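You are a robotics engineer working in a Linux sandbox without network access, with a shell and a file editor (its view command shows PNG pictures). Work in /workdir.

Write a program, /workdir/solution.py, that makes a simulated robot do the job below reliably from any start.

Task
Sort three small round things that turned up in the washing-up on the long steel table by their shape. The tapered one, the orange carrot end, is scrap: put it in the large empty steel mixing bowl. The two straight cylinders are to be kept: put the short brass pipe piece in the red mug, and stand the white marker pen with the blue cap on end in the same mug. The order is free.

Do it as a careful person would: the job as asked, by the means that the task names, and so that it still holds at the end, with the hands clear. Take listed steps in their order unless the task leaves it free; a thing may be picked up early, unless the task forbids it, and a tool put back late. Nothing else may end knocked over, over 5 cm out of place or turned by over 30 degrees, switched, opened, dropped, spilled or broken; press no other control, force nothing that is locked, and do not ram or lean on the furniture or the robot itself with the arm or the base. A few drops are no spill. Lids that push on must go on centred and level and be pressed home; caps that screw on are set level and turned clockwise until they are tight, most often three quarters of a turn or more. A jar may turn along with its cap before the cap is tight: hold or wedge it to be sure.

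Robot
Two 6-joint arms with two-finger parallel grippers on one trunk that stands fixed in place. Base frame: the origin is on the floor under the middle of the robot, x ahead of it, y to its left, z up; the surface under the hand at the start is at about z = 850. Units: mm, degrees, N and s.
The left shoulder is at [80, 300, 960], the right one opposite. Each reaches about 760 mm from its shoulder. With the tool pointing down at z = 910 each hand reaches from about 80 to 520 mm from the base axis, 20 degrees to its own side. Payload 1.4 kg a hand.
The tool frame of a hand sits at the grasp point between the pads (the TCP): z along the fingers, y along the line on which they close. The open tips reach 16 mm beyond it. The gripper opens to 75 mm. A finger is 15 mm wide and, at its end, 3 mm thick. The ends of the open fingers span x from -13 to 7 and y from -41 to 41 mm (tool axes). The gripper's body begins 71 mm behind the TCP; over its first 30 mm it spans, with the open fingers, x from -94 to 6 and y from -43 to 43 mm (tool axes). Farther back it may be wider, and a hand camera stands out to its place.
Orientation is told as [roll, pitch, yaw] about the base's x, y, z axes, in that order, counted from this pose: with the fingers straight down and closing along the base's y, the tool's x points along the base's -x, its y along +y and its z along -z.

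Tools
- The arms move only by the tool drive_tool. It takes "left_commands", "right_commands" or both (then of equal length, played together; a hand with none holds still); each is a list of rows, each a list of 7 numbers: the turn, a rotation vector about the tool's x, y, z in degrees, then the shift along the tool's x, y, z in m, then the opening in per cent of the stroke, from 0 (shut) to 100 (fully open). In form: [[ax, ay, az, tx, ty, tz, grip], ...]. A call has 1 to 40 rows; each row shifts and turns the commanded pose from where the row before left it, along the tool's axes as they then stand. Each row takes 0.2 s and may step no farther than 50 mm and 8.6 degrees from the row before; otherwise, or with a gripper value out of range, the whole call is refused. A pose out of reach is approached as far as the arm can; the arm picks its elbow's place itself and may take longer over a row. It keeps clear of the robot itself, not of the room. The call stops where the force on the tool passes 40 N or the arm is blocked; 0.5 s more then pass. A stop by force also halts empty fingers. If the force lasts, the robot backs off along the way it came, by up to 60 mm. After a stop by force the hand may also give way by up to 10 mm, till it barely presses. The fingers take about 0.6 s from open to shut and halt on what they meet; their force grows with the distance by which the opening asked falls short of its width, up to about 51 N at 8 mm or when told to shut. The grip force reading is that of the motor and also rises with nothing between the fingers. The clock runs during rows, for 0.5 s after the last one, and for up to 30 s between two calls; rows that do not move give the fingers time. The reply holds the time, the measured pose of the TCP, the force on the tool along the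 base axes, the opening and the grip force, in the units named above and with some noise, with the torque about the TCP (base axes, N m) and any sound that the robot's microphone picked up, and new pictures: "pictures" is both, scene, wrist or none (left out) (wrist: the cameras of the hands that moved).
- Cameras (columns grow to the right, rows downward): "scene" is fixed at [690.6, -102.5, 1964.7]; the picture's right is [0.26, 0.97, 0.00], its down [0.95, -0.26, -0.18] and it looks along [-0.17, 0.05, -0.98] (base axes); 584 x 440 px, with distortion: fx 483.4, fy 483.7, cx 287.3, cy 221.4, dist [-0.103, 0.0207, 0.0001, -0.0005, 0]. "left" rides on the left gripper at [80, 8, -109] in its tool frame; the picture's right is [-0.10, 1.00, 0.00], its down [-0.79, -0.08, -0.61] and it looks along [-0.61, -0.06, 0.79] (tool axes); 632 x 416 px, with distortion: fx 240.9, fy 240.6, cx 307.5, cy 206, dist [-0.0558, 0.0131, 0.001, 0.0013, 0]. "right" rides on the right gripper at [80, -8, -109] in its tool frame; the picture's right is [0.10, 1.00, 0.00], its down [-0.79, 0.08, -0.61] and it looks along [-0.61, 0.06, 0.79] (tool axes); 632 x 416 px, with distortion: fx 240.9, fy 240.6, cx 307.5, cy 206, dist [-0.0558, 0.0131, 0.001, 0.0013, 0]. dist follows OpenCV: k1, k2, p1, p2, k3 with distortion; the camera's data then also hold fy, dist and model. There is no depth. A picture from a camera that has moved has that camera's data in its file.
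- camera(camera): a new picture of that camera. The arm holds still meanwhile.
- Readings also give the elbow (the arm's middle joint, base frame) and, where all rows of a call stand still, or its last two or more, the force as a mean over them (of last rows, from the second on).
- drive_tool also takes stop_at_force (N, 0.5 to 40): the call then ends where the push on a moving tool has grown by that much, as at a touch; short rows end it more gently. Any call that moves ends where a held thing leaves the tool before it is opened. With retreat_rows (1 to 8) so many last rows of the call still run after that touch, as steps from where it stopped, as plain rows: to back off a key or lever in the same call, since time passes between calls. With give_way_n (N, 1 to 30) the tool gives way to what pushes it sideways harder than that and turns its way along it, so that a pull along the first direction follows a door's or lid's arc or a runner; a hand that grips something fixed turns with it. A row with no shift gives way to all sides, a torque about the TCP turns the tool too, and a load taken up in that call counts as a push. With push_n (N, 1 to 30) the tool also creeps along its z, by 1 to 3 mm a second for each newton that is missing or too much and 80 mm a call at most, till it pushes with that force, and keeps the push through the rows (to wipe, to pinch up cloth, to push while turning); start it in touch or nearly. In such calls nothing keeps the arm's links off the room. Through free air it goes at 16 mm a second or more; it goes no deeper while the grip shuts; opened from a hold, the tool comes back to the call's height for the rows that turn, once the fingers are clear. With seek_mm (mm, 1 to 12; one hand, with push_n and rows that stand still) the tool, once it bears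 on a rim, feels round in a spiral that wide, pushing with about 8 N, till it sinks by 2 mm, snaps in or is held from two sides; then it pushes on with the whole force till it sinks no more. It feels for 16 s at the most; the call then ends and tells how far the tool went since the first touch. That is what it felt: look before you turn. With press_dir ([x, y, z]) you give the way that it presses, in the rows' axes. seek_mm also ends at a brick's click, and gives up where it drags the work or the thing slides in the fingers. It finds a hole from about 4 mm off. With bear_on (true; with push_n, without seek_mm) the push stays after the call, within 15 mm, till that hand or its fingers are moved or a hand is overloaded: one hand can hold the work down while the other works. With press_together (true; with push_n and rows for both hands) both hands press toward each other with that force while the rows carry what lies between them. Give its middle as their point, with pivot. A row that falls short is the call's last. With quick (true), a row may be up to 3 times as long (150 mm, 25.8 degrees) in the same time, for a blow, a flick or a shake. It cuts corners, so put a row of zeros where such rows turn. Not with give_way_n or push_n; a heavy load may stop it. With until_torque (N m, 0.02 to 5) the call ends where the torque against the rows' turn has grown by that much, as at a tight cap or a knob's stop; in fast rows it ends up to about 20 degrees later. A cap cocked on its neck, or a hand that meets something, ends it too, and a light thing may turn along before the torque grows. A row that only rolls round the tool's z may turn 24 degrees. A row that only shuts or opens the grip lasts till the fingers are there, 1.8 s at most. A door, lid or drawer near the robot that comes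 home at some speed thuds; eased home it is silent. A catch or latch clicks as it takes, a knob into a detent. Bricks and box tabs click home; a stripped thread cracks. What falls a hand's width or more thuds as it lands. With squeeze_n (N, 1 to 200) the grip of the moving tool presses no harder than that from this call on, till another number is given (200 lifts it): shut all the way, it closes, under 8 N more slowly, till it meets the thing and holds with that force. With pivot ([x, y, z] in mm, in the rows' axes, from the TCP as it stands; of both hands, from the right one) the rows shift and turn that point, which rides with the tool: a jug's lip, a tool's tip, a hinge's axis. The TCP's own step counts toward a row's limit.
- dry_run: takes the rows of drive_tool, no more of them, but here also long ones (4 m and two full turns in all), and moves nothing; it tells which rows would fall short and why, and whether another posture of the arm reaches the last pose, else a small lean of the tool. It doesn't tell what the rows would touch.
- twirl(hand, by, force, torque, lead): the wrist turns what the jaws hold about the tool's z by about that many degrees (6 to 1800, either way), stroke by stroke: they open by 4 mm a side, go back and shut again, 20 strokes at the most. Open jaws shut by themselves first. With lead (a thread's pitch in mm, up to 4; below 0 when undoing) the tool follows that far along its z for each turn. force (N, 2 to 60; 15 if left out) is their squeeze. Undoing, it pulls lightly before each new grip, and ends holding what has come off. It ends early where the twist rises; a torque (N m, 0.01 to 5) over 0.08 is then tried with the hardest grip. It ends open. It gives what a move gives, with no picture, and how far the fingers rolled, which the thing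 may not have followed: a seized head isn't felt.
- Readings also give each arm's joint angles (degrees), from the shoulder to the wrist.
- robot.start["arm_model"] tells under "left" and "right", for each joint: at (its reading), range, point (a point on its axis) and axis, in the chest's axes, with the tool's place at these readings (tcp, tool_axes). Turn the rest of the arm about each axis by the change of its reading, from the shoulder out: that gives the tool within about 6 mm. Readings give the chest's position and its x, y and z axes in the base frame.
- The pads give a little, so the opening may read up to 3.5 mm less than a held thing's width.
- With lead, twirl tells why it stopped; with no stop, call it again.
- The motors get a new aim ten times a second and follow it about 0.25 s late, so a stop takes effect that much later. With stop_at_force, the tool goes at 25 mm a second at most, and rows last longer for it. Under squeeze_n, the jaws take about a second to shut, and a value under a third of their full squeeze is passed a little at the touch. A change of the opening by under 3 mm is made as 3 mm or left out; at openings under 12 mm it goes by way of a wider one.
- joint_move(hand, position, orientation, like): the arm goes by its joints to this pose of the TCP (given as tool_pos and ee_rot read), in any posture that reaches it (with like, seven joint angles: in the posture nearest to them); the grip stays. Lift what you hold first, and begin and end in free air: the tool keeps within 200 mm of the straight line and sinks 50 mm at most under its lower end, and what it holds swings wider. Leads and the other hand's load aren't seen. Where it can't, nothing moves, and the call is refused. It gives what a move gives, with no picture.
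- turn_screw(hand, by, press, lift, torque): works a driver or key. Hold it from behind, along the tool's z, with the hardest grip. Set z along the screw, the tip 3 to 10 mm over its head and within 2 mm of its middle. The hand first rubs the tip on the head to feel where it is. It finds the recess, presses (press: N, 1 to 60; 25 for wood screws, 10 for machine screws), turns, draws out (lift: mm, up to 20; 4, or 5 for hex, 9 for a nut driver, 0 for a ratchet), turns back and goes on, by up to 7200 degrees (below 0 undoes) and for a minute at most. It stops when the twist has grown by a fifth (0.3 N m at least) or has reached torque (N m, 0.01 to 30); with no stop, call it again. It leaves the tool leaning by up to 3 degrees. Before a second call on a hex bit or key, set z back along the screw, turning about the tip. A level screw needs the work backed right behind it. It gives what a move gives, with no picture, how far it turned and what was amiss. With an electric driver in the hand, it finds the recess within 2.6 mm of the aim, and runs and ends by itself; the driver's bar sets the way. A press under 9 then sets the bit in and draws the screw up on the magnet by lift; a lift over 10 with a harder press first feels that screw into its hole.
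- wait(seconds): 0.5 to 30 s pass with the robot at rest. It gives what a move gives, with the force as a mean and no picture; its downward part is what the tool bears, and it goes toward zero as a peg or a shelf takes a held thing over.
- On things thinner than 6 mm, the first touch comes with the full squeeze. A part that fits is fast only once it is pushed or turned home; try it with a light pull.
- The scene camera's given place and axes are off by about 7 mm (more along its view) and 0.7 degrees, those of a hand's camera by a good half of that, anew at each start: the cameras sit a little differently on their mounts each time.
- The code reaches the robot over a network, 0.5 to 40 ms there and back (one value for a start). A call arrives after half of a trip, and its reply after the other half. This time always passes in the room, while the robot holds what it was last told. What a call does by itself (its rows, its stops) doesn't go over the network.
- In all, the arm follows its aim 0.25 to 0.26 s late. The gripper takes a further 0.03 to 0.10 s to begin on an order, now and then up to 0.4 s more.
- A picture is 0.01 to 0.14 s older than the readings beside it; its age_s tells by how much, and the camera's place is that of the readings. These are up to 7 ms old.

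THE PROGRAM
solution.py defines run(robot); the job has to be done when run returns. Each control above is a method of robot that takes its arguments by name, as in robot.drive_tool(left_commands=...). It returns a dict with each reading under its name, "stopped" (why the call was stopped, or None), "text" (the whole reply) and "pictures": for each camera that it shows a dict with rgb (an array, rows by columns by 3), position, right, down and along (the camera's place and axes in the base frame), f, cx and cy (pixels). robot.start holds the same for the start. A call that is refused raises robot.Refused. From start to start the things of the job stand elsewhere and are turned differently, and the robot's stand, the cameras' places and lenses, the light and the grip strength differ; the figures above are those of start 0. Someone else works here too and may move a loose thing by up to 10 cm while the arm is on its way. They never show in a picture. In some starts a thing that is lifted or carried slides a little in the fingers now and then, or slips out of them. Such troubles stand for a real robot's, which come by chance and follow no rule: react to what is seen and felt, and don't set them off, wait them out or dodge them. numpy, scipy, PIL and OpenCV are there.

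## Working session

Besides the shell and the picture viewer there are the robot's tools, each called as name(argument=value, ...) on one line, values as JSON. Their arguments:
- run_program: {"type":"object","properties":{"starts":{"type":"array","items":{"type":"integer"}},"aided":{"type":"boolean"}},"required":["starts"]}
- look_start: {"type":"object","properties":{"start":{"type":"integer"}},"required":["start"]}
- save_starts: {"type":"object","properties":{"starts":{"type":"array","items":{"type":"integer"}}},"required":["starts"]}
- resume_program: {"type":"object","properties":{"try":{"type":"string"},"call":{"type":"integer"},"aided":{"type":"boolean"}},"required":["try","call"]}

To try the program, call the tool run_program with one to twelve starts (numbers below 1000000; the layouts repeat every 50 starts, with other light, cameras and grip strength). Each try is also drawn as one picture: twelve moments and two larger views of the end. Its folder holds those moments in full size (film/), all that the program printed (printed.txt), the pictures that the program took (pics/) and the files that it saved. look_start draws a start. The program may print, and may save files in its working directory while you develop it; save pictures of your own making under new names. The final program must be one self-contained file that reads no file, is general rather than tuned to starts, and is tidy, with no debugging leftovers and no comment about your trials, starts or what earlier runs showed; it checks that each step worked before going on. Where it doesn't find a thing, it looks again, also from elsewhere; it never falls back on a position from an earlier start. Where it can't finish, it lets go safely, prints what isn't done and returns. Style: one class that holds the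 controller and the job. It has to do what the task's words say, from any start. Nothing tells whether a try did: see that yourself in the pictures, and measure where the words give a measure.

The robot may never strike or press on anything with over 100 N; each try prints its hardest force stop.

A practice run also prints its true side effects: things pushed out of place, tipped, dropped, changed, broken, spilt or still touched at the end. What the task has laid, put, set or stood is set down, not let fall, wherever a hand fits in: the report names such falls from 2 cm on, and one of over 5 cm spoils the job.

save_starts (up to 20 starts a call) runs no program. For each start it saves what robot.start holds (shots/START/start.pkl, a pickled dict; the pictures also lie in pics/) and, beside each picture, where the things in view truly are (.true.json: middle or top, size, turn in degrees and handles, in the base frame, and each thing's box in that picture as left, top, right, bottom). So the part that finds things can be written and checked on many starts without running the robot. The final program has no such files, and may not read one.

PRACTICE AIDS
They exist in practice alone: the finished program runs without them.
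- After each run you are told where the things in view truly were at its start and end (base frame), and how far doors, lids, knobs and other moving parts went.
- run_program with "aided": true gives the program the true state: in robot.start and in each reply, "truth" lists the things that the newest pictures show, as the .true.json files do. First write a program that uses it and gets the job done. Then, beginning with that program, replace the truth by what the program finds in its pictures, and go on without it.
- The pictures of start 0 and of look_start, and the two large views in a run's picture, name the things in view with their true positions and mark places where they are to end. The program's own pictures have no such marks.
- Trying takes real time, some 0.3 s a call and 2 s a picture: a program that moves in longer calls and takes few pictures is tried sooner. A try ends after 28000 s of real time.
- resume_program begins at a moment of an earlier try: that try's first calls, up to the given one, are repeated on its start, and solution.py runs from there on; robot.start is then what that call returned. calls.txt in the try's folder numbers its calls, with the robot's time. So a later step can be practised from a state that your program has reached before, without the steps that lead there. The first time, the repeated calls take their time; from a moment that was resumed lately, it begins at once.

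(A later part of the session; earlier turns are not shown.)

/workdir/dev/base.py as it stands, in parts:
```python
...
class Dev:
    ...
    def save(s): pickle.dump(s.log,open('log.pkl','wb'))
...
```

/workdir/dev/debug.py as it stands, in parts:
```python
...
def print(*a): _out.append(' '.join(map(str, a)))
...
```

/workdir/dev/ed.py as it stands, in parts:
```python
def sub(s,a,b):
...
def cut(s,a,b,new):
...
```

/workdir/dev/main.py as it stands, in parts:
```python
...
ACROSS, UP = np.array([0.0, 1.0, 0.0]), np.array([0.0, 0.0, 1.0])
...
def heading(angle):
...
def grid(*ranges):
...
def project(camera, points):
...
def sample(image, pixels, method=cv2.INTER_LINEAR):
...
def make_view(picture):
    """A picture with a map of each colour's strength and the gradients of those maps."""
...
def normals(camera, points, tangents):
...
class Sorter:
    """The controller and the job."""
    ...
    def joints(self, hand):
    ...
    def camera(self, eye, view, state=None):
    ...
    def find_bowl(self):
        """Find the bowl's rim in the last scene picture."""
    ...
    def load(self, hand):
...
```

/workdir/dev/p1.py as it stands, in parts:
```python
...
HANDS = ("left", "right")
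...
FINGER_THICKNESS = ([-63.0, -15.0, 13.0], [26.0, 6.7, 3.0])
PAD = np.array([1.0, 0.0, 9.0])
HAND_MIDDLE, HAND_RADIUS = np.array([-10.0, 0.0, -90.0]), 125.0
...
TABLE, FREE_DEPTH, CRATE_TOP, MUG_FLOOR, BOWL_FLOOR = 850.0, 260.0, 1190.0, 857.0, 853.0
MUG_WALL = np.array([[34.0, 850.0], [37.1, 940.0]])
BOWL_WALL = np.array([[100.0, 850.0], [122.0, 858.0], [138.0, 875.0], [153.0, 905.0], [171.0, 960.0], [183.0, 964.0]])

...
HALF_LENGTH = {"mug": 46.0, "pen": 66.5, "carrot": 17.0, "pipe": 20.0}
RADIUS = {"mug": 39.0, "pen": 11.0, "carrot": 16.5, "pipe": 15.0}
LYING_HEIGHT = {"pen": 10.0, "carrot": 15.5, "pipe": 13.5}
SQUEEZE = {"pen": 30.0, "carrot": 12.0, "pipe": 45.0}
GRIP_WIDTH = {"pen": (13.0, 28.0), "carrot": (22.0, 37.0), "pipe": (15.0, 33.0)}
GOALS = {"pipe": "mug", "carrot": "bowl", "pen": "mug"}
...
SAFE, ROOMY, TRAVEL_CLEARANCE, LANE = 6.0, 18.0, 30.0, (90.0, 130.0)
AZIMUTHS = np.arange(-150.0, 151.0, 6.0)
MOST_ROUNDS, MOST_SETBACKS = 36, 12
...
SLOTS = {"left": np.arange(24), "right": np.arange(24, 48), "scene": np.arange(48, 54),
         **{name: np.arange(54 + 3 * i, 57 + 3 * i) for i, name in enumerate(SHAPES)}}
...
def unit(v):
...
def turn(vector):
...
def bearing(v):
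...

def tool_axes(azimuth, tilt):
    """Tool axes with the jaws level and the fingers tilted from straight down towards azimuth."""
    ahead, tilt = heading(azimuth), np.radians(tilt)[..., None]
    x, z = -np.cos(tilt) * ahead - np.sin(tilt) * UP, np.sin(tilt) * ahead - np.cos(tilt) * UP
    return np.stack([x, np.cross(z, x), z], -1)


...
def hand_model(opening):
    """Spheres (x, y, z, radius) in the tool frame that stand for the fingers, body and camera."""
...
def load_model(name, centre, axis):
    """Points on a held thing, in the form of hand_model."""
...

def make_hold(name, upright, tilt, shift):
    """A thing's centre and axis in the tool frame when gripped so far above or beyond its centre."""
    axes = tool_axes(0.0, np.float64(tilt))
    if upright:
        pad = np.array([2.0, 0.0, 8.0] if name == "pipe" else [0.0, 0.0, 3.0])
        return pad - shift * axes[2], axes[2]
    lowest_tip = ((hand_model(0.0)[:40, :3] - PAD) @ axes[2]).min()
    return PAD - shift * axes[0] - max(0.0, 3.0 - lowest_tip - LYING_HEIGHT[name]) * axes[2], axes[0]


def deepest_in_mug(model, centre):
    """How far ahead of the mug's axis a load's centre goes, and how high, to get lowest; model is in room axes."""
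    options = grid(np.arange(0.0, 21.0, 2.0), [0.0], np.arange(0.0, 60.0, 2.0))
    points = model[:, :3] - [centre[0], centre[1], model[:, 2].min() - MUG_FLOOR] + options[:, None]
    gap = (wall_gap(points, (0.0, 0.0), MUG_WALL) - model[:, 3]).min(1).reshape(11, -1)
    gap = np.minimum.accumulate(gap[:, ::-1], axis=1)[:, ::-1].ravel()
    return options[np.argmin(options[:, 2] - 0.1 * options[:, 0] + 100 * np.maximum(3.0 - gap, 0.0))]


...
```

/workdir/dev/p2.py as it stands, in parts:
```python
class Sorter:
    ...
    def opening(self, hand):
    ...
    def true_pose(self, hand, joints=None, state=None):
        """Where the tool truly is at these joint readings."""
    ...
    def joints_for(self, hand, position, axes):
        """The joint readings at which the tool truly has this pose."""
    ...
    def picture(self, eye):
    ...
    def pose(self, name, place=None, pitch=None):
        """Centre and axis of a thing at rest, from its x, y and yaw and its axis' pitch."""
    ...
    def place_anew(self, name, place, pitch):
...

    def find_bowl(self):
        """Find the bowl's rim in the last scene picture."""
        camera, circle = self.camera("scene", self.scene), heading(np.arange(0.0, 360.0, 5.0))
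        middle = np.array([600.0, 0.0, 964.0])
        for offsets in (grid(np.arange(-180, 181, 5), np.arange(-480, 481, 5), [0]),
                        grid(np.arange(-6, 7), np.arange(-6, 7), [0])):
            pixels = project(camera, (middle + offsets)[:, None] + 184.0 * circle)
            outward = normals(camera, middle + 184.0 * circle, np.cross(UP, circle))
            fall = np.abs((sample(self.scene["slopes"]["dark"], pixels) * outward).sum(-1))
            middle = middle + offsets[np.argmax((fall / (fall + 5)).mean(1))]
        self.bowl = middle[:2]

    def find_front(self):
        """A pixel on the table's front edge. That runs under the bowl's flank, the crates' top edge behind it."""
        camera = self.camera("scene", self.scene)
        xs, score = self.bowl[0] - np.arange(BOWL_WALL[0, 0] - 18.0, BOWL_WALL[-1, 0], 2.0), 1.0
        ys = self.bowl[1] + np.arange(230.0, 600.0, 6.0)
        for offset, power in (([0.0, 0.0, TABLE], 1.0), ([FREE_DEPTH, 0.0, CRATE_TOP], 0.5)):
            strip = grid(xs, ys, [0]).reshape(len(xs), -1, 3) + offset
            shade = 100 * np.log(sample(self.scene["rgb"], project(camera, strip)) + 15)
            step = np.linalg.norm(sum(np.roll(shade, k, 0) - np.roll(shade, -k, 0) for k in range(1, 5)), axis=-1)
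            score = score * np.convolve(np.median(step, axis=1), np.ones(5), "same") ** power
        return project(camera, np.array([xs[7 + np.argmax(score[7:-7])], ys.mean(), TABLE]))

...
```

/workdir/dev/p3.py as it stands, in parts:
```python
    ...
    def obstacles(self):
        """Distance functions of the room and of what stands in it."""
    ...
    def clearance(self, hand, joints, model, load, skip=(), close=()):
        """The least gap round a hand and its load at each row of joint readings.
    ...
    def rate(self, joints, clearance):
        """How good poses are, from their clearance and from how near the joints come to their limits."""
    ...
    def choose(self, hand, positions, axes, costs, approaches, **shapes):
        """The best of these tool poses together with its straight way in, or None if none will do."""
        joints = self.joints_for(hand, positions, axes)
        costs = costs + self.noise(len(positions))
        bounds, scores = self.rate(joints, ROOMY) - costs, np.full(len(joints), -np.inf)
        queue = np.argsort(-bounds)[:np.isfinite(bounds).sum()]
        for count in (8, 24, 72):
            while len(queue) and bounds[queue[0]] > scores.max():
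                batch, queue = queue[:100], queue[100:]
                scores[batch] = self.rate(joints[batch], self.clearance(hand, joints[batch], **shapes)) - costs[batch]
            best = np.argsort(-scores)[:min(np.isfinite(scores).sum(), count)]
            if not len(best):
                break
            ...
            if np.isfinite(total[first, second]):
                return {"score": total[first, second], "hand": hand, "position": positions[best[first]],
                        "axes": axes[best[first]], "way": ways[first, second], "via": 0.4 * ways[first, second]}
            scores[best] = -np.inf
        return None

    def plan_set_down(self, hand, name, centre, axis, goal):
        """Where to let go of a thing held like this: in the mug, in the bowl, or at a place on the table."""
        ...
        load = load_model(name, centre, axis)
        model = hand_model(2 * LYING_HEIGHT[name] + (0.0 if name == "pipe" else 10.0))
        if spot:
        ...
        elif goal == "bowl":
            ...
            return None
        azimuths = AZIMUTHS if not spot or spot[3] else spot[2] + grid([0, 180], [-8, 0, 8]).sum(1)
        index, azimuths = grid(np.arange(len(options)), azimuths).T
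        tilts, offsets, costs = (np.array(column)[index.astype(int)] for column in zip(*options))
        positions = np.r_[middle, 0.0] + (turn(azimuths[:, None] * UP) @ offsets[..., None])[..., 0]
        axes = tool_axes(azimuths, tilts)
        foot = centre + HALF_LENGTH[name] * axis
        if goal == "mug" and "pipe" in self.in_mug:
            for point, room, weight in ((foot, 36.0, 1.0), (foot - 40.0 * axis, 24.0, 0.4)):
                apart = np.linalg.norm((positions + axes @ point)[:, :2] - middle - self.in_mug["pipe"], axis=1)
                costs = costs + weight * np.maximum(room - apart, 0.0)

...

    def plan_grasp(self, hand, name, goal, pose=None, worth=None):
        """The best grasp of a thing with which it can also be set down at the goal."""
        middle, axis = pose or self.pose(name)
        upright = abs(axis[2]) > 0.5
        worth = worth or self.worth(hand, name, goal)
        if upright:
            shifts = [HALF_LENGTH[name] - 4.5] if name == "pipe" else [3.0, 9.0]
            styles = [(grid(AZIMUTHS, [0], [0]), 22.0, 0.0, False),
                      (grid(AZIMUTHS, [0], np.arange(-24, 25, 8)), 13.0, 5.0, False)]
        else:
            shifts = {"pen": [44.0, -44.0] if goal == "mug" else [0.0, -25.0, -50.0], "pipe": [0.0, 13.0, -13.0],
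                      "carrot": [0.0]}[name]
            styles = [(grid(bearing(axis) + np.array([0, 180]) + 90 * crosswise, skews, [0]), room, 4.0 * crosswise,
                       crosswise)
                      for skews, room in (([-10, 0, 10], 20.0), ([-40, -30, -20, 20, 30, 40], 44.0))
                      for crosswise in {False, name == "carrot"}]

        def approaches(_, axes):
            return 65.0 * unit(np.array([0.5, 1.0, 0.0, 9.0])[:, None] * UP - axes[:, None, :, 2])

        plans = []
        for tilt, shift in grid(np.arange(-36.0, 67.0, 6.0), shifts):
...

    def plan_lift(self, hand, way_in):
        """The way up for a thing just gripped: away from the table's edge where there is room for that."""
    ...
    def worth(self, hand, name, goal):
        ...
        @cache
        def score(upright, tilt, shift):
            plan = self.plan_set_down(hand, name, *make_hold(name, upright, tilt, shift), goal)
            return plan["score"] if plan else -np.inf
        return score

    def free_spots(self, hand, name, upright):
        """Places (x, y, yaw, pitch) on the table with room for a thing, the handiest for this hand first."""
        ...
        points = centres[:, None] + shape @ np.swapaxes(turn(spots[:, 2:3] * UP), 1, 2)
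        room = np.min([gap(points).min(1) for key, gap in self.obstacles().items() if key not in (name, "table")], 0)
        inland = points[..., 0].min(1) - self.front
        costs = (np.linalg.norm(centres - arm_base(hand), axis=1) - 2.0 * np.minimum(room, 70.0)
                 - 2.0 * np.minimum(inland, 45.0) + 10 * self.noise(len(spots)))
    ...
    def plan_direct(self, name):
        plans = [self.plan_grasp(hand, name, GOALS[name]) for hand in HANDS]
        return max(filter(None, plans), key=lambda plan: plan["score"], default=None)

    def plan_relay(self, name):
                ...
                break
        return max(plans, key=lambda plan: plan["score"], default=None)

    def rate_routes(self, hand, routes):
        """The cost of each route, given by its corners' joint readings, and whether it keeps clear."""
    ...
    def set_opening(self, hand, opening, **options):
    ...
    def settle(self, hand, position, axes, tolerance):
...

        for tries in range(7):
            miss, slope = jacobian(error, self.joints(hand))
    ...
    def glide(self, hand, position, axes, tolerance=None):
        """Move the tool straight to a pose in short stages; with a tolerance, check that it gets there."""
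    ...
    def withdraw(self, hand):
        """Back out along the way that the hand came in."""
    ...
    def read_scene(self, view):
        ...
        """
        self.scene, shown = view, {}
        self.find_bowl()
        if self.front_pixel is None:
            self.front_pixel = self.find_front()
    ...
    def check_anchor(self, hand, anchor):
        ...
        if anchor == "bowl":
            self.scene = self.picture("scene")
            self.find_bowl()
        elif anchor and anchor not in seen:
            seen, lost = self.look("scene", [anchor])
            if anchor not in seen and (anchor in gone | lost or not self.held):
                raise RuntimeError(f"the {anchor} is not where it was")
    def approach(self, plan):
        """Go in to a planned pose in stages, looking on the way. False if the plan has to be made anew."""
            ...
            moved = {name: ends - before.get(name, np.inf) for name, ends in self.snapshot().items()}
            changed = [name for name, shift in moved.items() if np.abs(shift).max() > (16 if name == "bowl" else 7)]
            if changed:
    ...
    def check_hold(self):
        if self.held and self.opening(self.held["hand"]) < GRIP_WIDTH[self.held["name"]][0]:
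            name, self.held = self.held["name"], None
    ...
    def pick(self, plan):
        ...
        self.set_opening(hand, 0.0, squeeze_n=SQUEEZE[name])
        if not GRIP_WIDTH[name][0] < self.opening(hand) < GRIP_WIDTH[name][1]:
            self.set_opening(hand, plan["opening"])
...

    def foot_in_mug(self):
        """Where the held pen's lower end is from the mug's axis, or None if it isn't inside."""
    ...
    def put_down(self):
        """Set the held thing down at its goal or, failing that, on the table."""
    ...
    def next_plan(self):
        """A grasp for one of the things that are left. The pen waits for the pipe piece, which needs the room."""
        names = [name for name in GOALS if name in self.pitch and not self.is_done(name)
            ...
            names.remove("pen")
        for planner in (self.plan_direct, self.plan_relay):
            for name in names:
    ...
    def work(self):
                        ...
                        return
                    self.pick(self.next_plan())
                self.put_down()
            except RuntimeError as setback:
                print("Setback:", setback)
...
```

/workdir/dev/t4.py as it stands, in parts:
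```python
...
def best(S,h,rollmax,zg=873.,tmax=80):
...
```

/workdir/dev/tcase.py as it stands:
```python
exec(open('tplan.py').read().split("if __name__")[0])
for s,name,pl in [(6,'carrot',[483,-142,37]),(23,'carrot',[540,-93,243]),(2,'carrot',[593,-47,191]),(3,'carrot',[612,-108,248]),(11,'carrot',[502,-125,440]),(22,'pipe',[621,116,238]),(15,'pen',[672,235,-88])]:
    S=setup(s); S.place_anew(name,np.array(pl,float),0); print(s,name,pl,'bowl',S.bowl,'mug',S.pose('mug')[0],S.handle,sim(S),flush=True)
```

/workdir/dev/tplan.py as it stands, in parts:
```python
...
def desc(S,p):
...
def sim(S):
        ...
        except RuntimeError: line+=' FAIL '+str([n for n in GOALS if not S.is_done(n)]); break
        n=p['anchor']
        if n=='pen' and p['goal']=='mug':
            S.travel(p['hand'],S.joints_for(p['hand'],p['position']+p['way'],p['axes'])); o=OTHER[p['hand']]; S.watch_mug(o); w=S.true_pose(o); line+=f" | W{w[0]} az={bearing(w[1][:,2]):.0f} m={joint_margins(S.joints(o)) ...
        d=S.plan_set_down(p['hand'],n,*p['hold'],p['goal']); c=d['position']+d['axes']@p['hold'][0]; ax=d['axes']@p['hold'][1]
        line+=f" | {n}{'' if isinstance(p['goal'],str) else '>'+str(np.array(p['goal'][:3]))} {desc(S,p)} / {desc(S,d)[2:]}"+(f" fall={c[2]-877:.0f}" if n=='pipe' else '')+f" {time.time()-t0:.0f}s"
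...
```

```bash
cd /workdir/dev; cat rep.py; cat > tbowl.py <<'E'
import pickle,sys,glob,numpy as np
exec(open('main.py').read())
np.set_printoptions(precision=0,suppress=True,linewidth=200)
class Rb: pass
for run in sys.argv[1:]:
  for f in sorted(glob.glob(f'../runs/{run}*/log.pkl')):
    L=pickle.load(open(f,'rb')); rb=Rb(); rb.start=L[0][2]; S=Sorter(rb); n=-1; out=[]; true=None
    for name,k,r in L:
        if name=='look':
            S.__dict__.update(pickle.loads(k['pre'])); continue
        n+=1
        if 'left_tool_pos' in r: S.reading=r
        for t in r.get('truth') or []:
            if t['name'].startswith('large'): true=np.array(t['centre'][:2])
        if 'scene' in (r.get('pictures') or {}):
            S.scene=make_view(r['pictures']['scene']); S.find_bowl(); out.append(f"{n}:{S.bowl-true}")
    print(f.split('/')[2],' '.join(out),flush=True)
E
python3 tbowl.py 018 017
```

```text
import pickle,sys,numpy as np
exec(open('main.py').read())
np.set_printoptions(precision=1,suppress=True,linewidth=200)
class Rb: pass
def looks(run):
    L=pickle.load(open(f'../runs/{run}/log.pkl','rb')); n=-1; out={}; scene=None
    for name,k,r in L:
        if name=='look': out[n]=(k,pic.get(k['eye']),reading,truth,scene); continue
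        n+=1
        if 'left_tool_pos' in r: reading=r
        if r.get('pictures'):
            pic=r['pictures']; truth={t['name']:t for t in r.get('truth') or []}; scene=pic.get('scene',scene)
    return L[0][2],out
def restore(start,e):
    k,pic,reading,truth,scene=e
    rb=Rb(); rb.start=start; S=Sorter(rb); fresh=dict(S.__dict__); S.__dict__.update(pickle.loads(k['pre'])); S.reading=reading; S.scene=make_view(scene)
    return S,make_view(pic)
def overlay(S,eye,view,sc=3,box=None,extra={}):
    im=cv2.resize(view['rgb'].clip(0,255).astype(np.uint8)[...,::-1],None,fx=sc,fy=sc,interpolation=cv2.INTER_CUBIC); cam=S.camera(eye,view)
    poses={n:S.pose(n) for n in S.pitch}
    poses.update(extra)
    if S.held and S.held['hand']==eye:
        m=S.mount[eye]; n=S.held['name']
        for col,pts,o in S.unhidden(eye,view,m,n,outline(m,n,S.held['centre'],S.held['axis'])):
            for u in project(m,pts): cv2.circle(im,tuple(((u+.5)*sc).astype(int)),1,(0,0,255),-1)
    for n,p in poses.items():
        for col,pts,o in S.unhidden(eye,view,cam,n,outline(cam,n,*p)):
            for u in project(cam,pts): cv2.circle(im,tuple(((u+.5)*sc).astype(int)),1,(0,255,0),-1)
    if box is not None: x,y,w,h=[int(v*sc) for v in box]; im=im[max(y,0):max(y,0)+h,max(x,0):max(x,0)+w]
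    return im
def mont(ims,cols):
    H=max(i.shape[0] for i in ims); W=max(i.shape[1] for i in ims); out=np.zeros((H*(-(-len(ims)//cols)),W*cols,3),np.uint8)
    for i,m in enumerate(ims): out[i//cols*H:i//cols*H+m.shape[0],i%cols*W:i%cols*W+m.shape[1]]=m
    cv2.imwrite('m1.png',out)
if __name__=='__main__':
    ims=[]; cache_={}
    for a in sys.argv[1:]:
        if '_' in a: run=a; start,E=looks(run); continue
        S,view=restore(start,E[int(a)]); k=E[int(a)][0]; r=S.look(k['eye'],k['wanted'],view); print(a,r,S.held and {x:S.held.get(x) for x in('centre','axis','support')})
        if k['eye']=='scene':
            u=project(S.camera('scene',view),S.pose('mug')[0] if 'mug' in S.pitch else np.array([S.front+100,50,850.])); im=overlay(S,'scene',view,4,(u[0]-70,u[1]-60,140,120))
        else: im=overlay(S,k['eye'],view,1.2,(140,60,330,350))
        cv2.putText(im,a,(5,20),0,.7,(0,255,255),2); ims.append(im)
    mont(ims,3)
018_start0 0:[ 8. -1.] 19:[ 7. -1.] 40:[ 3. -3.] 78:[ 1. -2.] 99:[ 0. -2.] 105:[ 0. -2.] 122:[ 1. -3.] 183:[ 2. -3.]
018_start24 0:[1. 3.] 20:[0. 2.] 41:[0. 3.] 78:[0. 1.] 105:[6. 6.] 114:[0. 0.] 130:[0. 1.] 179:[-1.  0.]
018_start27 0:[13.  4.] 19:[3. 1.] 40:[1. 0.] 79:[ 0. -2.] 101:[8. 3.] 108:[ 2. -1.] 124:[ 0. -2.] 149:[ 0. -2.] 202:[ 0. -2.]
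018_start53 0:[10. 20.] 21:[ 5. 14.] 42:[1. 7.] 81:[1. 2.] 109:[4. 8.] 117:[-1.  2.] 133:[4. 8.] 183:[5. 6.]
018_start55 0:[  6. -11.] 21:[  6. -11.] 42:[ 6. -6.] 50:[ 8. -2.] 97:[ 7. -1.] 121:[-12.  -7.] 126:[ 5. -7.] 131:[ 4. -7.] 138:[-12.  -5.] 146:[ 5. -4.] 150:[-12.  -6.] 155:[ 4. -7.] 163:[-13.  -6.] 178:[ 5. -2.] 233:[ 6. -2.]
018_start58 0:[1. 1.] 20:[1. 2.] 41:[-1.  3.] 79:[0. 0.] 99:[-1.  0.] 105:[-1. -1.] 121:[-2.  0.] 145:[-1.  0.] 208:[-1.  0.]
018_start60 0:[ 1. -7.] 19:[ 1. -7.] 40:[ 0. -3.] 77:[-2. -4.] 101:[-2. -3.] 107:[-3. -3.] 124:[-2. -3.] 174:[-2. -3.] 222:[-1. -3.]
018_start61 0:[-10. -13.] 20:[-11. -15.] 41:[-8. -4.] 64:[-7. -5.] 91:[-1.  3.] 97:[-6. -3.] 113:[-7. -3.] 114:[-6. -3.] 115:[-6. -3.] 116:[-6. -3.] 117:[-6. -3.] 139:[-7. -3.] 140:[-6. -4.] 141:[-6. -4.] 163:[-7. -4.] 164:[-6. -4.] 232:[-6. -4.] 233:[-6. -4.] 234:[-6. -4.] 235:[-6. -4.] 236:[-6. -4.] 237:[-6. -4.] 238:[-7. -4.] 239:[-6. -4.] 240:[-7. -4.] 241:[-6. -4.] 242:[-6. -4.] 243:[-6. -4.] 244:[-7. -4.]
017_start0 0:[ 8. -1.] 19:[ 8. -1.] 40:[ 3. -3.] 72:[8. 3.] 101:[ 1. -2.] 123:[ 1. -3.] 129:[ 1. -4.] 145:[ 2. -3.] 168:[ 1. -3.] 218:[ 2. -4.] 247:[ 2. -4.] 248:[ 2. -4.] 249:[ 2. -4.] 250:[ 2. -4.] 251:[ 2. -4.] 252:[ 2. -4.] 253:[ 2. -4.] 254:[ 2. -4.] 255:[ 2. -4.] 256:[ 2. -4.] 257:[ 2. -4.]
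017_start1 0:[  0. -10.] 21:[ 1. -8.] 41:[ 1. -6.] 77:[ 0. -4.] 113:[-1. -6.] 141:[ 7. -5.] 148:[ 1. -4.] 164:[-1. -5.] 203:[-1. -6.] 251:[-1. -6.]
017_start12 0:[3. 8.] 21:[3. 9.] 43:[-4.  7.] 51:[-1.  4.] 89:[6. 5.] 114:[5. 5.] 120:[6. 5.] 136:[6. 5.] 186:[6. 5.]
017_start2 0:[-7. -9.] 21:[-7. -9.] 42:[-3. -2.] 81:[-1.  0.] 104:[-1. -2.] 110:[ 0. -2.] 126:[-1.  0.] 163:[-1.  0.] 214:[-1.  1.]
017_start24 0:[1. 3.] 20:[0. 2.] 41:[0. 3.] 65:[0. 1.] 66:[0. 1.] 85:[1. 1.] 108:[1. 0.] 114:[0. 0.] 130:[0. 1.] 169:[0. 0.] 191:[0. 0.] 239:[6. 6.] 265:[6. 7.] 296:[ 3. 10.] 329:[6. 7.] 355:[7. 6.] 387:[6. 7.] 417:[0. 0.]
017_start27 0:[13.  4.] 19:[3. 1.] 40:[1. 0.] 77:[ 0. -2.] 99:[8. 3.] 105:[ 1. -1.] 121:[ 0. -2.] 148:[ 0. -2.] 186:[-1. -2.] 214:[ 1. -1.] 275:[ 1. -1.] 324:[-1. -2.]
017_start28 0:[ 2. -6.] 19:[ 4. -6.] 40:[ 5. -5.] 74:[ 4. -4.] 98:[2. 7.] 104:[ 3. -3.] 120:[ 3. -4.] 158:[ 4. -3.] 180:[ 3. -4.] 228:[ 4. -3.]
017_start29 0:[  2. -11.] 19:[  2. -11.] 40:[ 2. -8.] 73:[ 1. -7.] 94:[ 1. -7.] 100:[ 2. -7.] 116:[ 3. -5.] 166:[ 4. -4.]
```

```bash
cd /workdir/dev; cat > tbowl2.py <<'E'
import pickle,sys,glob,os,numpy as np
exec(open('main.py').read())
np.set_printoptions(precision=1,suppress=True,linewidth=200)
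class Rb: pass
if not os.path.exists('bowl.pkl'):
  D=[]
  for f in sorted(glob.glob('../runs/01[5-8]*/log.pkl')):
    L=pickle.load(open(f,'rb')); rb=Rb(); rb.start=L[0][2]; S=Sorter(rb); n=-1; true=None; items=[]; lastq=None
    for name,k,r in L:
        if name=='look':
            S.__dict__.update(pickle.loads(k['pre'])); continue
        n+=1
        if 'left_tool_pos' in r: S.reading=r
        for t in r.get('truth') or []:
            if t['name'].startswith('large'): true=np.array(t['centre'][:2])
        if 'scene' in (r.get('pictures') or {}):
            q=S.joints('right')
            if lastq is None or np.abs(q-lastq).max()>3: items.append((n,r['pictures']['scene'],true))
            lastq=q
    for n,p,t in items:
        v=make_view(p); D.append((f.split('/')[2],n,p['rgb'],S.camera('scene',v),t))
  pickle.dump(D,open('bowl.pkl','wb'))
D=pickle.load(open('bowl.pkl','rb')); print(len(D))
circle=heading(np.arange(0.0,360.0,5.0))
radii=np.arange(164,194,2.0); offs=grid(np.arange(-24,25,1.5),np.arange(-24,25,1.5),[0]); M=[]
for run,n,rgb,cam,t in D:
    g=cv2.GaussianBlur((-100*np.log(rgb.astype(np.float32).mean(-1)+15)).astype(np.float32),(0,0),.9); sl=np.dstack([cv2.Sobel(g,-1,1,0),cv2.Sobel(g,-1,0,1)])/8
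    mid=np.r_[t,964.]; out=normals(cam,mid+184*circle,np.cross(UP,circle)); row=[]
    for r in radii:
        fall=np.abs((sample(sl,project(cam,(mid+offs)[:,None]+r*circle))*out).sum(-1)); row.append((fall/(fall+5)).mean(1))
    M.append(row)
M=np.array(M); np.save('bowlM.npy',M)
c=np.argmin(np.linalg.norm(offs,axis=1)); print(dict(zip(radii,M[:,:,c].mean(0).round(2))))
runs=np.array([d[0] for d in D])
for rs in ([184],[182,186],[180,184],[176,184],[174,184],[172,184],[176,180,184],[172,178,184],[172,176,180,184,188],[174,180,186],[178,186]):
    sc=M[:,[list(radii).index(r) for r in rs]].sum(1); e=offs[sc.argmax(1),:2]
    dev=np.concatenate([e[runs==r]-np.median(e[runs==r],0) for r in set(runs)]); d=np.linalg.norm(dev,axis=1)
    print(rs,'mean',e.mean(0),'dev',np.percentile(d,[50,90,97,100]),'abs',np.percentile(np.linalg.norm(e,axis=1),[50,90,100]))
E
python3 tbowl2.py
```

```text
176
{np.float64(164.0): np.float64(0.29), np.float64(166.0): np.float64(0.29), np.float64(168.0): np.float64(0.29), np.float64(170.0): np.float64(0.29), np.float64(172.0): np.float64(0.3), np.float64(174.0): np.float64(0.33), np.float64(176.0): np.float64(0.38), np.float64(178.0): np.float64(0.45), np.float64(180.0): np.float64(0.51), np.float64(182.0): np.float64(0.54), np.float64(184.0): np.float64(0.54), np.float64(186.0): np.float64(0.49), np.float64(188.0): np.float64(0.45), np.float64(190.0): np.float64(0.45), np.float64(192.0): np.float64(0.48)}
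[184] mean [ 1.4 -0. ] dev [ 0.   7.5  9.1 10.6] abs [ 4.5  9.  10.9]
[182, 186] mean [2.5 0.8] dev [ 1.5  7.5  8.7 10.9] abs [ 5.1 10.3 15.1]
[180, 184] mean [1.1 0.6] dev [ 1.5  3.8  9.  15.4] abs [ 3.4  7.5 17.6]
[176, 184] mean [3.8 1. ] dev [ 1.5  9.3 18.  27.7] abs [ 8.6 15.4 33.9]
[174, 184] mean [7.  0.9] dev [ 3.4 16.2 18.5 25.9] abs [11.6 23.3 31.8]
[172, 184] mean [8.9 1.5] dev [ 4.5 16.6 22.8 32.4] abs [15.1 25.3 32.9]
[176, 180, 184] mean [3.4 0.9] dev [ 2.1 12.9 18.9 31.9] abs [ 6.  21.4 33.9]
[172, 178, 184] mean [8.9 1.3] dev [ 4.5 19.  26.7 42.3] abs [16.1 25.  32.9]
[172, 176, 180, 184, 188] mean [6.3 0.7] dev [ 2.1 15.4 27.4 31.3] abs [10.8 24.2 33.9]
[174, 180, 186] mean [5.3 0.4] dev [ 2.1 13.8 22.1 28.7] abs [10.1 22.9 33.9]
[178, 186] mean [5.1 0.5] dev [ 1.5  7.8 10.9 21.2] abs [ 8.1 11.6 21.2]
```

```bash
cd /workdir/dev; cat > /tmp/t.py <<'E'
import pickle,numpy as np
exec(open('main.py').read())
np.set_printoptions(precision=1,suppress=True,linewidth=200)
D=pickle.load(open('bowl.pkl','rb')); M=np.load('bowlM.npy'); radii=np.arange(164,194,2.0); offs=grid(np.arange(-24,25,1.5),np.arange(-24,25,1.5),[0])
runs=np.array([d[0] for d in D])
for rs in ([184],[182],[180],[178],[180,182],[182,184],[180,182,184],[178,180,182,184,186],[180,182,184,186]):
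    sc=M[:,[list(radii).index(r) for r in rs]].sum(1); e=offs[sc.argmax(1),:2]
    dev=np.concatenate([e[runs==r]-np.median(e[runs==r],0) for r in set(runs)]); d=np.linalg.norm(dev,axis=1)
    print(rs,'mean',e.mean(0),'dev',np.percentile(d,[50,90,97,100]),'abs',np.percentile(np.linalg.norm(e,axis=1),[50,90,100]))
E
python3 /tmp/t.py
```

```text
[184] mean [ 1.4 -0. ] dev [ 0.   7.5  9.1 10.6] abs [ 4.5  9.  10.9]
[182] mean [1.2 0.2] dev [ 1.5  2.1  3.4 10.8] abs [ 3.4  6.2 15.9]
[180] mean [2.  1.6] dev [ 1.5 10.8 15.  25. ] abs [ 4.7 18.1 22.5]
[178] mean [7.4 2.5] dev [ 4.2 17.3 25.5 44.4] abs [15.  24.5 33.9]
[180, 182] mean [1.3 1. ] dev [ 1.5  3.  12.5 24.6] abs [ 4.2  7.5 22.5]
[182, 184] mean [1.2 0.1] dev [0.  5.4 8.3 9.1] abs [ 3.4  7.6 12.4]
[180, 182, 184] mean [1.1 0.3] dev [ 0.   2.1  8.3 15. ] abs [ 3.4  6.5 17.6]
[178, 180, 182, 184, 186] mean [1.6 0.9] dev [ 1.5  6.9 12.7 27.9] abs [ 4.5  9.8 22.3]
[180, 182, 184, 186] mean [1.4 0.6] dev [ 1.5  6.   9.  15.3] abs [ 3.4  8.1 18. ]
```

```bash
cd /workdir/dev; cat > tsl.py <<'E'
import pickle,glob,numpy as np,sys
exec(open('main.py').read())
np.set_printoptions(precision=0,suppress=True,linewidth=200)
NM={'pipe':'brass nipple','pen':'marker pen','carrot':'carrot end'}
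class Rb: pass
for f in sorted(glob.glob('../runs/*/log.pkl')):
    if f.split('/')[2][:3]<sys.argv[1]: continue
    try: L=pickle.load(open(f,'rb'))
    except Exception as e: continue
    n=-1; last={}; pend=None; grab=None; front=None
    for e in L:
        if len(e)!=3: break
        name,k,r=e
        if name=='look': continue
        n+=1
        for t in r.get('truth') or []:
            last[t['name']]=t
            if t['name'].startswith('large') and front is None: front=t['centre'][0]-108
            if pend and t['name']==NM[pend[0]]:
                print(pend[1],'lands',np.array(t['centre']),'yaw',t['yaw'],'depth',round(t['centre'][0]-front),'mug',np.array(last['mug']['centre'][:2])); pend=None
        if k.get('squeeze_n'):
            what={30.:'pen',45.:'pipe',12.:'carrot'}.get(k['squeeze_n']); h='left' if 'left_commands' in k else 'right'
            if what and NM[what] in last: grab=(what,r['time'],np.array(r[h+'_tool_pos']),np.array(last[NM[what]]['centre']))
        if r.get('stopped') and 'left the tool' in r['stopped'] and grab:
            h='left' if 'left hand' in r['stopped'] else 'right'
            pend=(grab[0],f"{f.split('/')[2]} {grab[0]} from {grab[3]} after {r['time']-grab[1]:.1f}s moved {np.array(r[h+'_tool_pos'])-grab[2]}")
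E
python3 tsl.py 008
```

```text
012_start5 pen from [557. 257. 861.] after 4.9s moved [-15.   2.  45.] lands [558. 253. 859.] yaw 173.0 depth 58 mug [669.  47.]
013_start10 pipe from [509.  15. 870.] after 3.6s moved [-18.   0.  26.] lands [496.   7. 870.] yaw 166.0 depth 46 mug [621.  12.]
014_start13 pipe from [489. 104. 870.] after 5.4s moved [-17.  30.  60.] lands [-795.  706.   17.] yaw 151.0 depth -1246 mug [616.  79.]
014_start13 pen from [569. 264. 860.] after 2.6s moved [-2.  3. 23.] lands [572. 267. 859.] yaw 113.0 depth 121 mug [616.  79.]
014_start16 pipe from [524. 104. 870.] after 1.5s moved [-11.  -1.  14.] lands [515. 103. 870.] yaw 169.0 depth 15 mug [664. -11.]
014_start16 pipe from [515. 104. 870.] after 6.2s moved [-39.  -8.  50.] lands [771.  26.  20.] yaw 179.0 depth 271 mug [664. -11.]
016_start20 pen from [576. 109. 859.] after 3.2s moved [-1. 19. 32.] lands [605. 100. 861.] yaw -125.0 depth 155 mug [626. -33.]
016_start21 pipe from [540.  48. 870.] after 3.1s moved [-0.  1. 38.] lands [513.   7. 864.] yaw -33.0 depth 63 mug [646.  14.]
016_start21 pen from [502. 374. 859.] after 16.4s moved [ 59. -17.  68.] lands [554. 360. 859.] yaw -94.0 depth 104 mug [646.  14.]
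016_start23 pipe from [529.  21. 870.] after 2.1s moved [ 5.  0. 14.] lands [507.  20. 870.] yaw -46.0 depth 57 mug [622. 116.]
017_start0 pen from [598. 232. 859.] after 3.1s moved [-2.  7. 32.] lands [592. 239. 859.] yaw -67.0 depth 142 mug [629. -20.]
017_start0 pen from [504. 351. 859.] after 24.3s moved [ 124. -123.  127.] lands [669. 228. 860.] yaw 91.0 depth 219 mug [629. -20.]
017_start24 pen from [512. 346. 859.] after 3.2s moved [20. 14. 28.] lands [531. 358. 859.] yaw -96.0 depth 81 mug [599.  59.]
017_start27 pen from [599. 230. 861.] after 5.8s moved [-15.   2.  63.] lands [587. 245. 860.] yaw 174.0 depth 137 mug [622.  20.]
017_start27 pen from [484. 328. 860.] after 25.5s moved [ 126. -109.  128.] lands [626. 239. 860.] yaw -63.0 depth 176 mug [622.  20.]
017_start28 pen from [496. -44. 860.] after 4.6s moved [20. 27. 44.] lands [511. -17. 860.] yaw 73.0 depth 61 mug [632.   1.]
018_start27 pen from [599. 230. 859.] after 11.7s moved [-39.  34.  55.] lands [564. 262. 861.] yaw 138.0 depth 114 mug [620.  21.]
018_start58 pen from [548. 235. 859.] after 3.0s moved [-2. -5. 31.] lands [545. 231. 859.] yaw -119.0 depth 95 mug [623.  55.]
018_start61 pipe from [512.  21. 870.] after 9.7s moved [12. -4. 69.] lands [562. -18. 864.] yaw 33.0 depth 112 mug [627.  48.]
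```

```bash
cd /workdir/dev; cat ed.py; cat > /tmp/e.py <<'E'
from ed import *
s=open('p1.py').read()
s=sub(s,'''GRIP_WIDTH = {"pen": (13.0, 28.0), "carrot": (22.0, 37.0), "pipe": (15.0, 33.0)}''','''LEAST_WIDTH = {"pen": 13.0, "carrot": 22.0, "pipe": 15.0}''')
s=cut(s,'def make_hold(','def deepest_in_mug(','''def make_hold(name, upright, tilt, shift, yaw):
    """A thing's centre and axis in the tool frame when gripped so far above or beyond its centre.

    A lying thing is turned by yaw from the way that the hand faces.
    """
    axes = tool_axes(0.0, np.float64(tilt))
    if upright:
        pad = np.array([2.0, 0.0, 8.0] if name == "pipe" else [0.0, 0.0, 3.0])
        return pad - shift * axes[2], axes[2]
    axis, lowest_tip = heading(yaw) @ axes, ((hand_model(0.0)[:40, :3] - PAD) @ axes[2]).min()
    return PAD - shift * axis - max(0.0, 3.0 - lowest_tip - LYING_HEIGHT[name]) * axes[2], axis


def grasp_styles(name, axis, to_mug):
    """Kinds of grasp, as (shift, yaw, room between the fingers, cost, rows of the hand's azimuth, skew and roll).

    Fingers that close askew turn the pen into line. A short thing stays as it lies.
    """
    if abs(axis[2]) > 0.5:
        return [(shift, 0.0, room, cost + 0.3 * shift * (name == "carrot"), grid(AZIMUTHS, [0], rolls))
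                for shift in ([HALF_LENGTH[name] - 4.5] if name == "pipe" else [3.0, 9.0])
                for room, cost, rolls in ((22.0, 0.0, [0]), (13.0, 5.0, np.arange(-24, 25, 8)))]
    azimuths, straight = bearing(axis) + np.array([0.0, 180.0]), [-10, 0, 10]
    if name == "pen":
        return [(shift, 0.0, room, 0.0, grid(azimuths, skews, [0]))
                for shift in ([44.0, -44.0] if to_mug else [0.0, -25.0, -50.0])
                for room, skews in ((21.0, straight), (45.0, [-40, -30, -20, 20, 30, 40]))]
    holds = [(shift, 0.0, 0.0) for shift in ([0.0, 13.0, -13.0] if name == "pipe" else [0.0])]
    holds += [(0.0, 90.0, 5.0)] + [(0.0, yaw, 9.0) for yaw in (-60.0, -30.0, 30.0, 60.0)]
    return [(shift, yaw, 20.0, cost, grid(azimuths - yaw, straight, [0])) for shift, yaw, cost in holds]


''')
s=sub(s,'''def tool_axes(azimuth, tilt):
    """Tool axes with the jaws level and the fingers tilted from straight down towards azimuth."""
    ahead, tilt = heading(azimuth), np.radians(tilt)[..., None]
    x, z = -np.cos(tilt) * ahead - np.sin(tilt) * UP, np.sin(tilt) * ahead - np.cos(tilt) * UP
    return np.stack([x, np.cross(z, x), z], -1)
''','''def tool_axes(azimuth, tilt, roll=None):
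    """Tool axes with the fingers tilted from straight down towards azimuth. A roll leans them sideways."""
    ahead, tilt = heading(azimuth), np.radians(tilt)[..., None]
    x, z = -np.cos(tilt) * ahead - np.sin(tilt) * UP, np.sin(tilt) * ahead - np.cos(tilt) * UP
    axes = np.stack([x, np.cross(z, x), z], -1)
    return axes if roll is None else turn(roll[:, None] * ahead) @ axes
''')
open('p1.py','w').write(s)

s=open('p2.py').read()
s=cut(s,'    def find_bowl(','    def find_front(','''    def find_bowl(self):
        """The bowl's middle, from its rim in the last scene picture."""
        camera, circle = self.camera("scene", self.scene), heading(np.arange(0.0, 360.0, 5.0))
        middle, rim = np.array([600.0, 0.0, BOWL_WALL[-1, 1]]), BOWL_WALL[-1, 0] * circle
        for offsets in (grid(np.arange(-180, 181, 5), np.arange(-480, 481, 5), [0]),
                        grid(np.arange(-6, 7), np.arange(-6, 7), [0])):
            pixels = project(camera, (middle + offsets)[:, None] + rim)
            outward = normals(camera, middle + rim, np.cross(UP, circle))
            fall = np.abs((sample(self.scene["slopes"]["dark"], pixels) * outward).sum(-1))
            middle = middle + offsets[np.argmax((fall / (fall + 5)).mean(1))]
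        return middle[:2]

''')
open('p2.py','w').write(s)

s=open('p3.py').read()
s=sub(s,'''        self.scene, shown = view, {}
        self.find_bowl()
''','''        self.scene, shown = view, {}
        self.bowl = self.find_bowl()
''')
s=sub(s,'''            self.scene = self.picture("scene")
            self.find_bowl()
''','''            self.scene = self.picture("scene")
            bowl = self.find_bowl()
            if np.linalg.norm(bowl - self.bowl) > 20:
                self.bowl = bowl
''')
s=sub(s,'''.max() > (16 if name == "bowl" else 7)]''','''.max() > 7]''')
s=sub(s,'''hand_model(2 * LYING_HEIGHT[name] + (0.0 if name == "pipe" else 10.0))''','''hand_model(np.ptp(load[:, 1]) + (-2.5 if name == "pipe" else 9.0))''')
s=sub(s,'''        azimuths = AZIMUTHS if not spot or spot[3] else spot[2] + grid([0, 180], [-8, 0, 8]).sum(1)
        index, azimuths = grid(np.arange(len(options)), azimuths).T
''','''        index, azimuths = grid(np.arange(len(options)), AZIMUTHS).T
''')
s=sub(s,'''        foot = centre + HALF_LENGTH[name] * axis
''','''        foot = centre + HALF_LENGTH[name] * axis
        if spot and not spot[3]:
            costs = np.where(np.abs(axes @ axis @ heading(spot[2])) > 0.985, costs, np.inf)
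''')
s=cut(s,'    def plan_grasp(','    def plan_lift(','''    def plan_grasp(self, hand, name, goal, pose=None, worth=None):
        """The best grasp of a thing with which it can also be set down at the goal."""
        middle, axis = pose or self.pose(name)
        upright, worth, plans = abs(axis[2]) > 0.5, worth or self.worth(hand, name, goal), []
        for shift, yaw, room, cost, angles in grasp_styles(name, axis, goal == "mug"):
            azimuth, skew, roll = angles.T
            along = UP if upright else heading(azimuth + yaw)
            swing_room = [0.0, 0.0, 0.0, 0.3 * abs(skew).max() * (name == "pen")]
            for tilt in np.arange(-36.0, 67.0, 6.0):
                centre, held_axis = hold = make_hold(name, upright, tilt, shift, yaw)
                load, axes = load_model(name, *hold), tool_axes(azimuth + skew, np.full(len(angles), tilt), roll)
                width, positions = np.ptp(load[:, 1]), middle + shift * along - axes @ (centre + shift * held_axis)
                costs = cost + 0.2 * abs(skew) + 0.25 * abs(roll) + 0.08 * abs(tilt - 20)
                plan = self.choose(hand, positions, axes, costs, ways_in, model=hand_model(width + room),
                                   load=load + swing_room, skip=(name,), close=("table",))
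                if plan:
                    plans.append(dict(plan, anchor=name, goal=goal, hold=hold, width=width, opening=width + room,
                                      score=plan["score"] + worth(upright, tilt, shift, yaw)))
        return best_of(plans)

''')
s=sub(s,'''        def score(upright, tilt, shift):
            plan = self.plan_set_down(hand, name, *make_hold(name, upright, tilt, shift), goal)
''','''        def score(*kind):
            plan = self.plan_set_down(hand, name, *make_hold(name, *kind), goal)
''')
s=sub(s,'''    def free_spots(self''','''    def room_around(self, name, points):
        """How far a thing, given by points on it, is from whatever else stands on the table."""
        return np.min([gap(points).min(-1) for key, gap in self.obstacles().items() if key not in (name, "table")], 0)

    def free_spots(self''')
s=sub(s,'''        room = np.min([gap(points).min(1) for key, gap in self.obstacles().items() if key not in (name, "table")], 0)
        inland = points[..., 0].min(1) - self.front
''','''        room, inland = self.room_around(name, points), points[..., 0].min(1) - self.front
''')
s=sub(s,'''        plans = [self.plan_grasp(hand, name, GOALS[name]) for hand in HANDS]
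        return max(filter(None, plans), key=lambda plan: plan["score"], default=None)
''','''        return best_of(self.plan_grasp(hand, name, GOALS[name]) for hand in HANDS)
''')
s=sub(s,'''        return max(plans, key=lambda plan: plan["score"], default=None)

''','''        return best_of(plans)

    def plan_push(self, name):
        """A way for shut fingers to push a thing that can't be gripped where it is out into the open."""
        (middle, axis), model, plans = self.pose(name), hand_model(0.0), []
        shape = load_model(name, middle, axis)[:, :3]
        azimuth, tilt, roll, run_up = grid(AZIMUTHS[::2], np.arange(0, 61, 12), np.arange(-30, 31, 15), [7, 13, 20]).T
        axes = tool_axes(azimuth, tilt, roll)
        tips = (axes @ FINGER_TIP) * [1, 1, 0] + ((model[:40, :3] @ axes[:, 2].T).min(0) - 3.0)[:, None] * UP
        for direction in heading(np.arange(0.0, 360.0, 30.0)):
            swept = shape + np.linspace(0.0, PUSH, 6)[:, None, None] * direction
            room, slant = self.room_around(name, swept), abs(direction @ axis)
            if room.min() < room[0] - 2 or room[-1] < room[0] + 15 or swept[-1, :, 0].min() < self.front + 35:
                continue
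            flank = 1 / max(slant / HALF_LENGTH[name], np.sqrt(1 - slant ** 2) / RADIUS[name])
            positions = np.r_[middle[:2], TABLE] - (flank + run_up[:, None]) * direction - tips
            strokes = (PUSH + run_up[:, None]) * direction
            for hand in HANDS:
                shapes = {"model": model, "load": self.load(hand), "close": ("table", name)}
                ends = self.joints_for(hand, positions + strokes, axes)
                costs = 0.5 * run_up + 10 * slant * (name == "pen") - 0.3 * min(room[-1], 70.0)
                costs = costs - self.rate(ends, self.clearance(hand, ends, skip=(name,), **shapes))
                plan = self.choose(hand, positions, axes, costs, ways_in, **shapes)
                if plan:
                    plans.append(dict(plan, anchor=name, stroke=strokes[plan["index"]]))
        return best_of(plans)

''')
s=sub(s,'''                return {"score": total[first, second], "hand": hand, "position": positions[best[first]],
                        "axes": axes[best[first]], "way": ways[first, second], "via": 0.4 * ways[first, second]}
''','''                index, way = best[first], ways[first, second]
                return {"score": total[first, second], "hand": hand, "index": index, "position": positions[index],
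                        "axes": axes[index], "way": way, "via": 0.4 * way}
''')
s=sub(s,'''< GRIP_WIDTH[self.held["name"]][0]:''','''< LEAST_WIDTH[self.held["name"]]:''')
s=sub(s,'''        if not GRIP_WIDTH[name][0] < self.opening(hand) < GRIP_WIDTH[name][1]:''','''        if not LEAST_WIDTH[name] < self.opening(hand) < plan["width"] + 6:''')
s=sub(s,'''    def foot_in_mug(self):''','''    def push(self, plan):
        hand, axes, stroke = plan["hand"], plan["axes"], plan["stroke"]
        self.set_opening(hand, 0.0)
        if self.approach(plan):
            end = self.true_pose(hand)[0] + stroke
            self.glide(hand, end, axes, 6.0)
            self.way_out[hand] = (end - 0.4 * stroke + plan["way"], axes)
        self.withdraw(hand)

    def foot_in_mug(self):''')
s=sub(s,'''        """A grasp for one of the things that are left. The pen waits for the pipe piece, which needs the room."""''','''        """A plan for one of the things that are left. The pen waits for the pipe piece, which needs the room."""''')
s=sub(s,'''(self.plan_direct, self.plan_relay):''','''(self.plan_direct, self.plan_relay, self.plan_push):''')
s=sub(s,'''                    self.pick(self.next_plan())
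                self.put_down()
''','''                    plan = self.next_plan()
                    if "stroke" in plan:
                        self.push(plan)
                        continue
                    self.pick(plan)
                self.put_down()
''')
open('p3.py','w').write(s)

s=open('p1.py').read()
s=sub(s,'''def deepest_in_mug(''','''def ways_in(_, axes):
    """Where the empty hand may come from, counted from its place, the likeliest first."""
    return 65.0 * unit(np.array([0.5, 1.0, 0.0, 9.0])[:, None] * UP - axes[:, None, :, 2])


def best_of(plans):
    plans = [plan for plan in plans if plan and np.isfinite(plan["score"])]
    return max(plans, key=lambda plan: plan["score"], default=None)


def deepest_in_mug(''')
s=sub(s,'PAD = np.array([1.0, 0.0, 9.0])','PAD, FINGER_TIP = np.array([1.0, 0.0, 9.0]), np.array([2.0, 0.0, 15.0])')
s=sub(s,'AZIMUTHS = np.arange(-150.0, 151.0, 6.0)','AZIMUTHS, PUSH = np.arange(-150.0, 151.0, 6.0), 50.0')
s=sub(s,'[183.0, 964.0]','[182.5, 964.0]')
open('p1.py','w').write(s)

s=open('tplan.py').read()
s=sub(s,"        n=p['anchor']\n","""        n=p['anchor']
        if 'stroke' in p:
            line+=f" | PUSH {n} {desc(S,p)} {p['stroke']} {time.time()-t0:.0f}s"; pl=S.state[SLOTS[n]].copy(); pl[:2]+=PUSH*unit(p['stroke'])[:2]; S.place_anew(n,pl,S.pitch[n]); continue
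""")
s=sub(s,"range(7)","range(9)")
s=sub(s,"""{desc(S,p)} / {desc(S,d)[2:]}\"""","""{desc(S,p)} y{p['hold'][1][1]:.1f} / {desc(S,d)[2:]}\"""")
open('tplan.py','w').write(s)
s=open('tcase.py').read()
s=sub(s,"for s,name,pl in [","for s,name,pl in [(11,'pipe',[562,-18,33]),(0,'pen',[669,228,91]),")
open('tcase.py','w').write(s)
E
PYTHONPATH=.:$PYTHONPATH python3 /tmp/e.py; ./build.sh; ls ../shots; (timeout 550 python3 tplan.py > /tmp/plan.txt 2>&1 &) ; timeout 550 python3 tcase.py
```

```text
def sub(s,a,b):
    assert s.count(a)==1,(a[:60],s.count(a))
    return s.replace(a,b)
def cut(s,a,b,new):
    assert s.count(a)==1,(a[:60],s.count(a))
    i=s.index(a); j=s.index(b,i) if b else len(s)
    return s[:i]+new+s[j:]
1652 ../solution.py
0
1
10
11
12
13
14
15
16
17
18
19
2
20
21
22
23
24
25
26
27
28
29
3
4
5
6
7
8
11 pipe [562, -18, 33] bowl [ 558. -275.] mug [619.  33. 896.] 62.0  | carrot r sc=21 az=36 t=19 R-16 y0.0 / sc=17 az=0 t=24 2s | pipe>[510. 425. -90.] l sc=17 az=3 t=48 y0.5 / sc=16 az=60 t=46 fall=-12 8s | pipe l sc=-1 az=-90 t=-18 y0.0 / sc=-15 az=-24 t=48 fall=32 4s | W[ 484. -201. 1110.] az=60 m=15 | pen l sc=16 az=-113 t=-12 y0.0 / sc=16 az=6 t=76 1s
0 pen [669, 228, 91] bowl [ 558. -275.] mug [644. -16. 896.] -164.0  | pipe l sc=5 az=-78 t=54 y0.0 / sc=-10 az=-30 t=56 fall=36 2s | carrot r sc=23 az=-222 t=-30 y-0.0 / sc=11 az=-240 t=-30 2s FAIL ['pen']
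6 carrot [483, -142, 37] bowl [ 558. -325.] mug [634. -42. 896.] -82.0  | pipe r sc=8 az=-6 t=48 y0.0 / sc=-8 az=24 t=48 fall=30 2s | carrot r sc=27 az=-233 t=-24 y1.0 / sc=18 az=-18 t=24 0s | W[ 460. -249. 1110.] az=50 m=21 | pen l sc=24 az=-57 t=12 y0.0 / sc=16 az=-36 t=88 1s
23 carrot [540, -93, 243] bowl [ 558. -275.] mug [612.   1. 896.] 65.0  | pipe l sc=8 az=-60 t=48 y0.0 / sc=-8 az=-24 t=48 fall=30 2s | carrot r sc=13 az=-227 t=-36 y-0.9 / sc=14 az=0 t=24 0s | W[ 477. -233. 1110.] az=60 m=19 | pen l sc=10 az=-248 t=-24 y0.0 / sc=18 az=-48 t=64 0s
2 carrot [593, -47, 191] bowl [ 608. -275.] mug [617.  62. 896.] -17.0  | pipe l sc=11 az=-78 t=42 y0.0 / sc=-5 az=-24 t=40 fall=24 2s | pen>[540. 375. -90.] l sc=44 az=-26 t=36 y0.0 / sc=13 az=84 t=34 41s | W[ 482. -172. 1110.] az=60 m=19 | pen l sc=25 az=-96 t=-12 y0.0 / sc=18 az=6 t=76 1s FAIL ['carrot']
3 carrot [612, -108, 248] bowl [ 608. -325.] mug [690.  11. 896.] 168.0  | pipe l sc=1 az=-78 t=54 y0.0 / sc=-14 az=-24 t=64 fall=43 2s | W[ 516. -195. 1110.] az=50 m=23 | pen l sc=16 az=-133 t=-12 y0.0 / sc=18 az=-36 t=76 1s FAIL ['carrot']
11 carrot [502, -125, 440] bowl [ 558. -275.] mug [619.  33. 896.] 62.0  | pipe l sc=8 az=-78 t=48 y0.0 / sc=-8 az=-24 t=48 fall=30 2s | carrot r sc=7 az=-230 t=-30 y-0.9 / sc=14 az=0 t=24 0s | W[ 484. -201. 1110.] az=60 m=15 | pen l sc=18 az=-113 t=-12 y0.0 / sc=18 az=6 t=76 1s
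22 pipe [621, 116, 238] bowl [ 608. -225.] mug [679.  46. 896.] 179.0  | carrot r sc=31 az=30 t=42 y0.0 / sc=15 az=18 t=42 2s | pipe>[560. 150. -68.] l sc=18 az=-32 t=48 y1.0 / sc=18 az=24 t=42 fall=-12 7s | pipe l sc=-7 az=-256 t=-30 y0.0 / sc=-15 az=-24 t=56 fall=38 3s | W[ 544. -188. 1110.] az=60 m=19 | pen l sc=16 az=-243 t=-24 y0.0 / sc=14 az=-6 t=68 0s
15 pen [672, 235, -88] bowl [ 558. -275.] mug [633.  52. 896.] 108.0  | pipe l sc=8 az=-78 t=48 y0.0 / sc=-8 az=-24 t=48 fall=30 2s | carrot r sc=34 az=0 t=24 y0.0 / sc=18 az=-6 t=24 3s FAIL ['pen']
```

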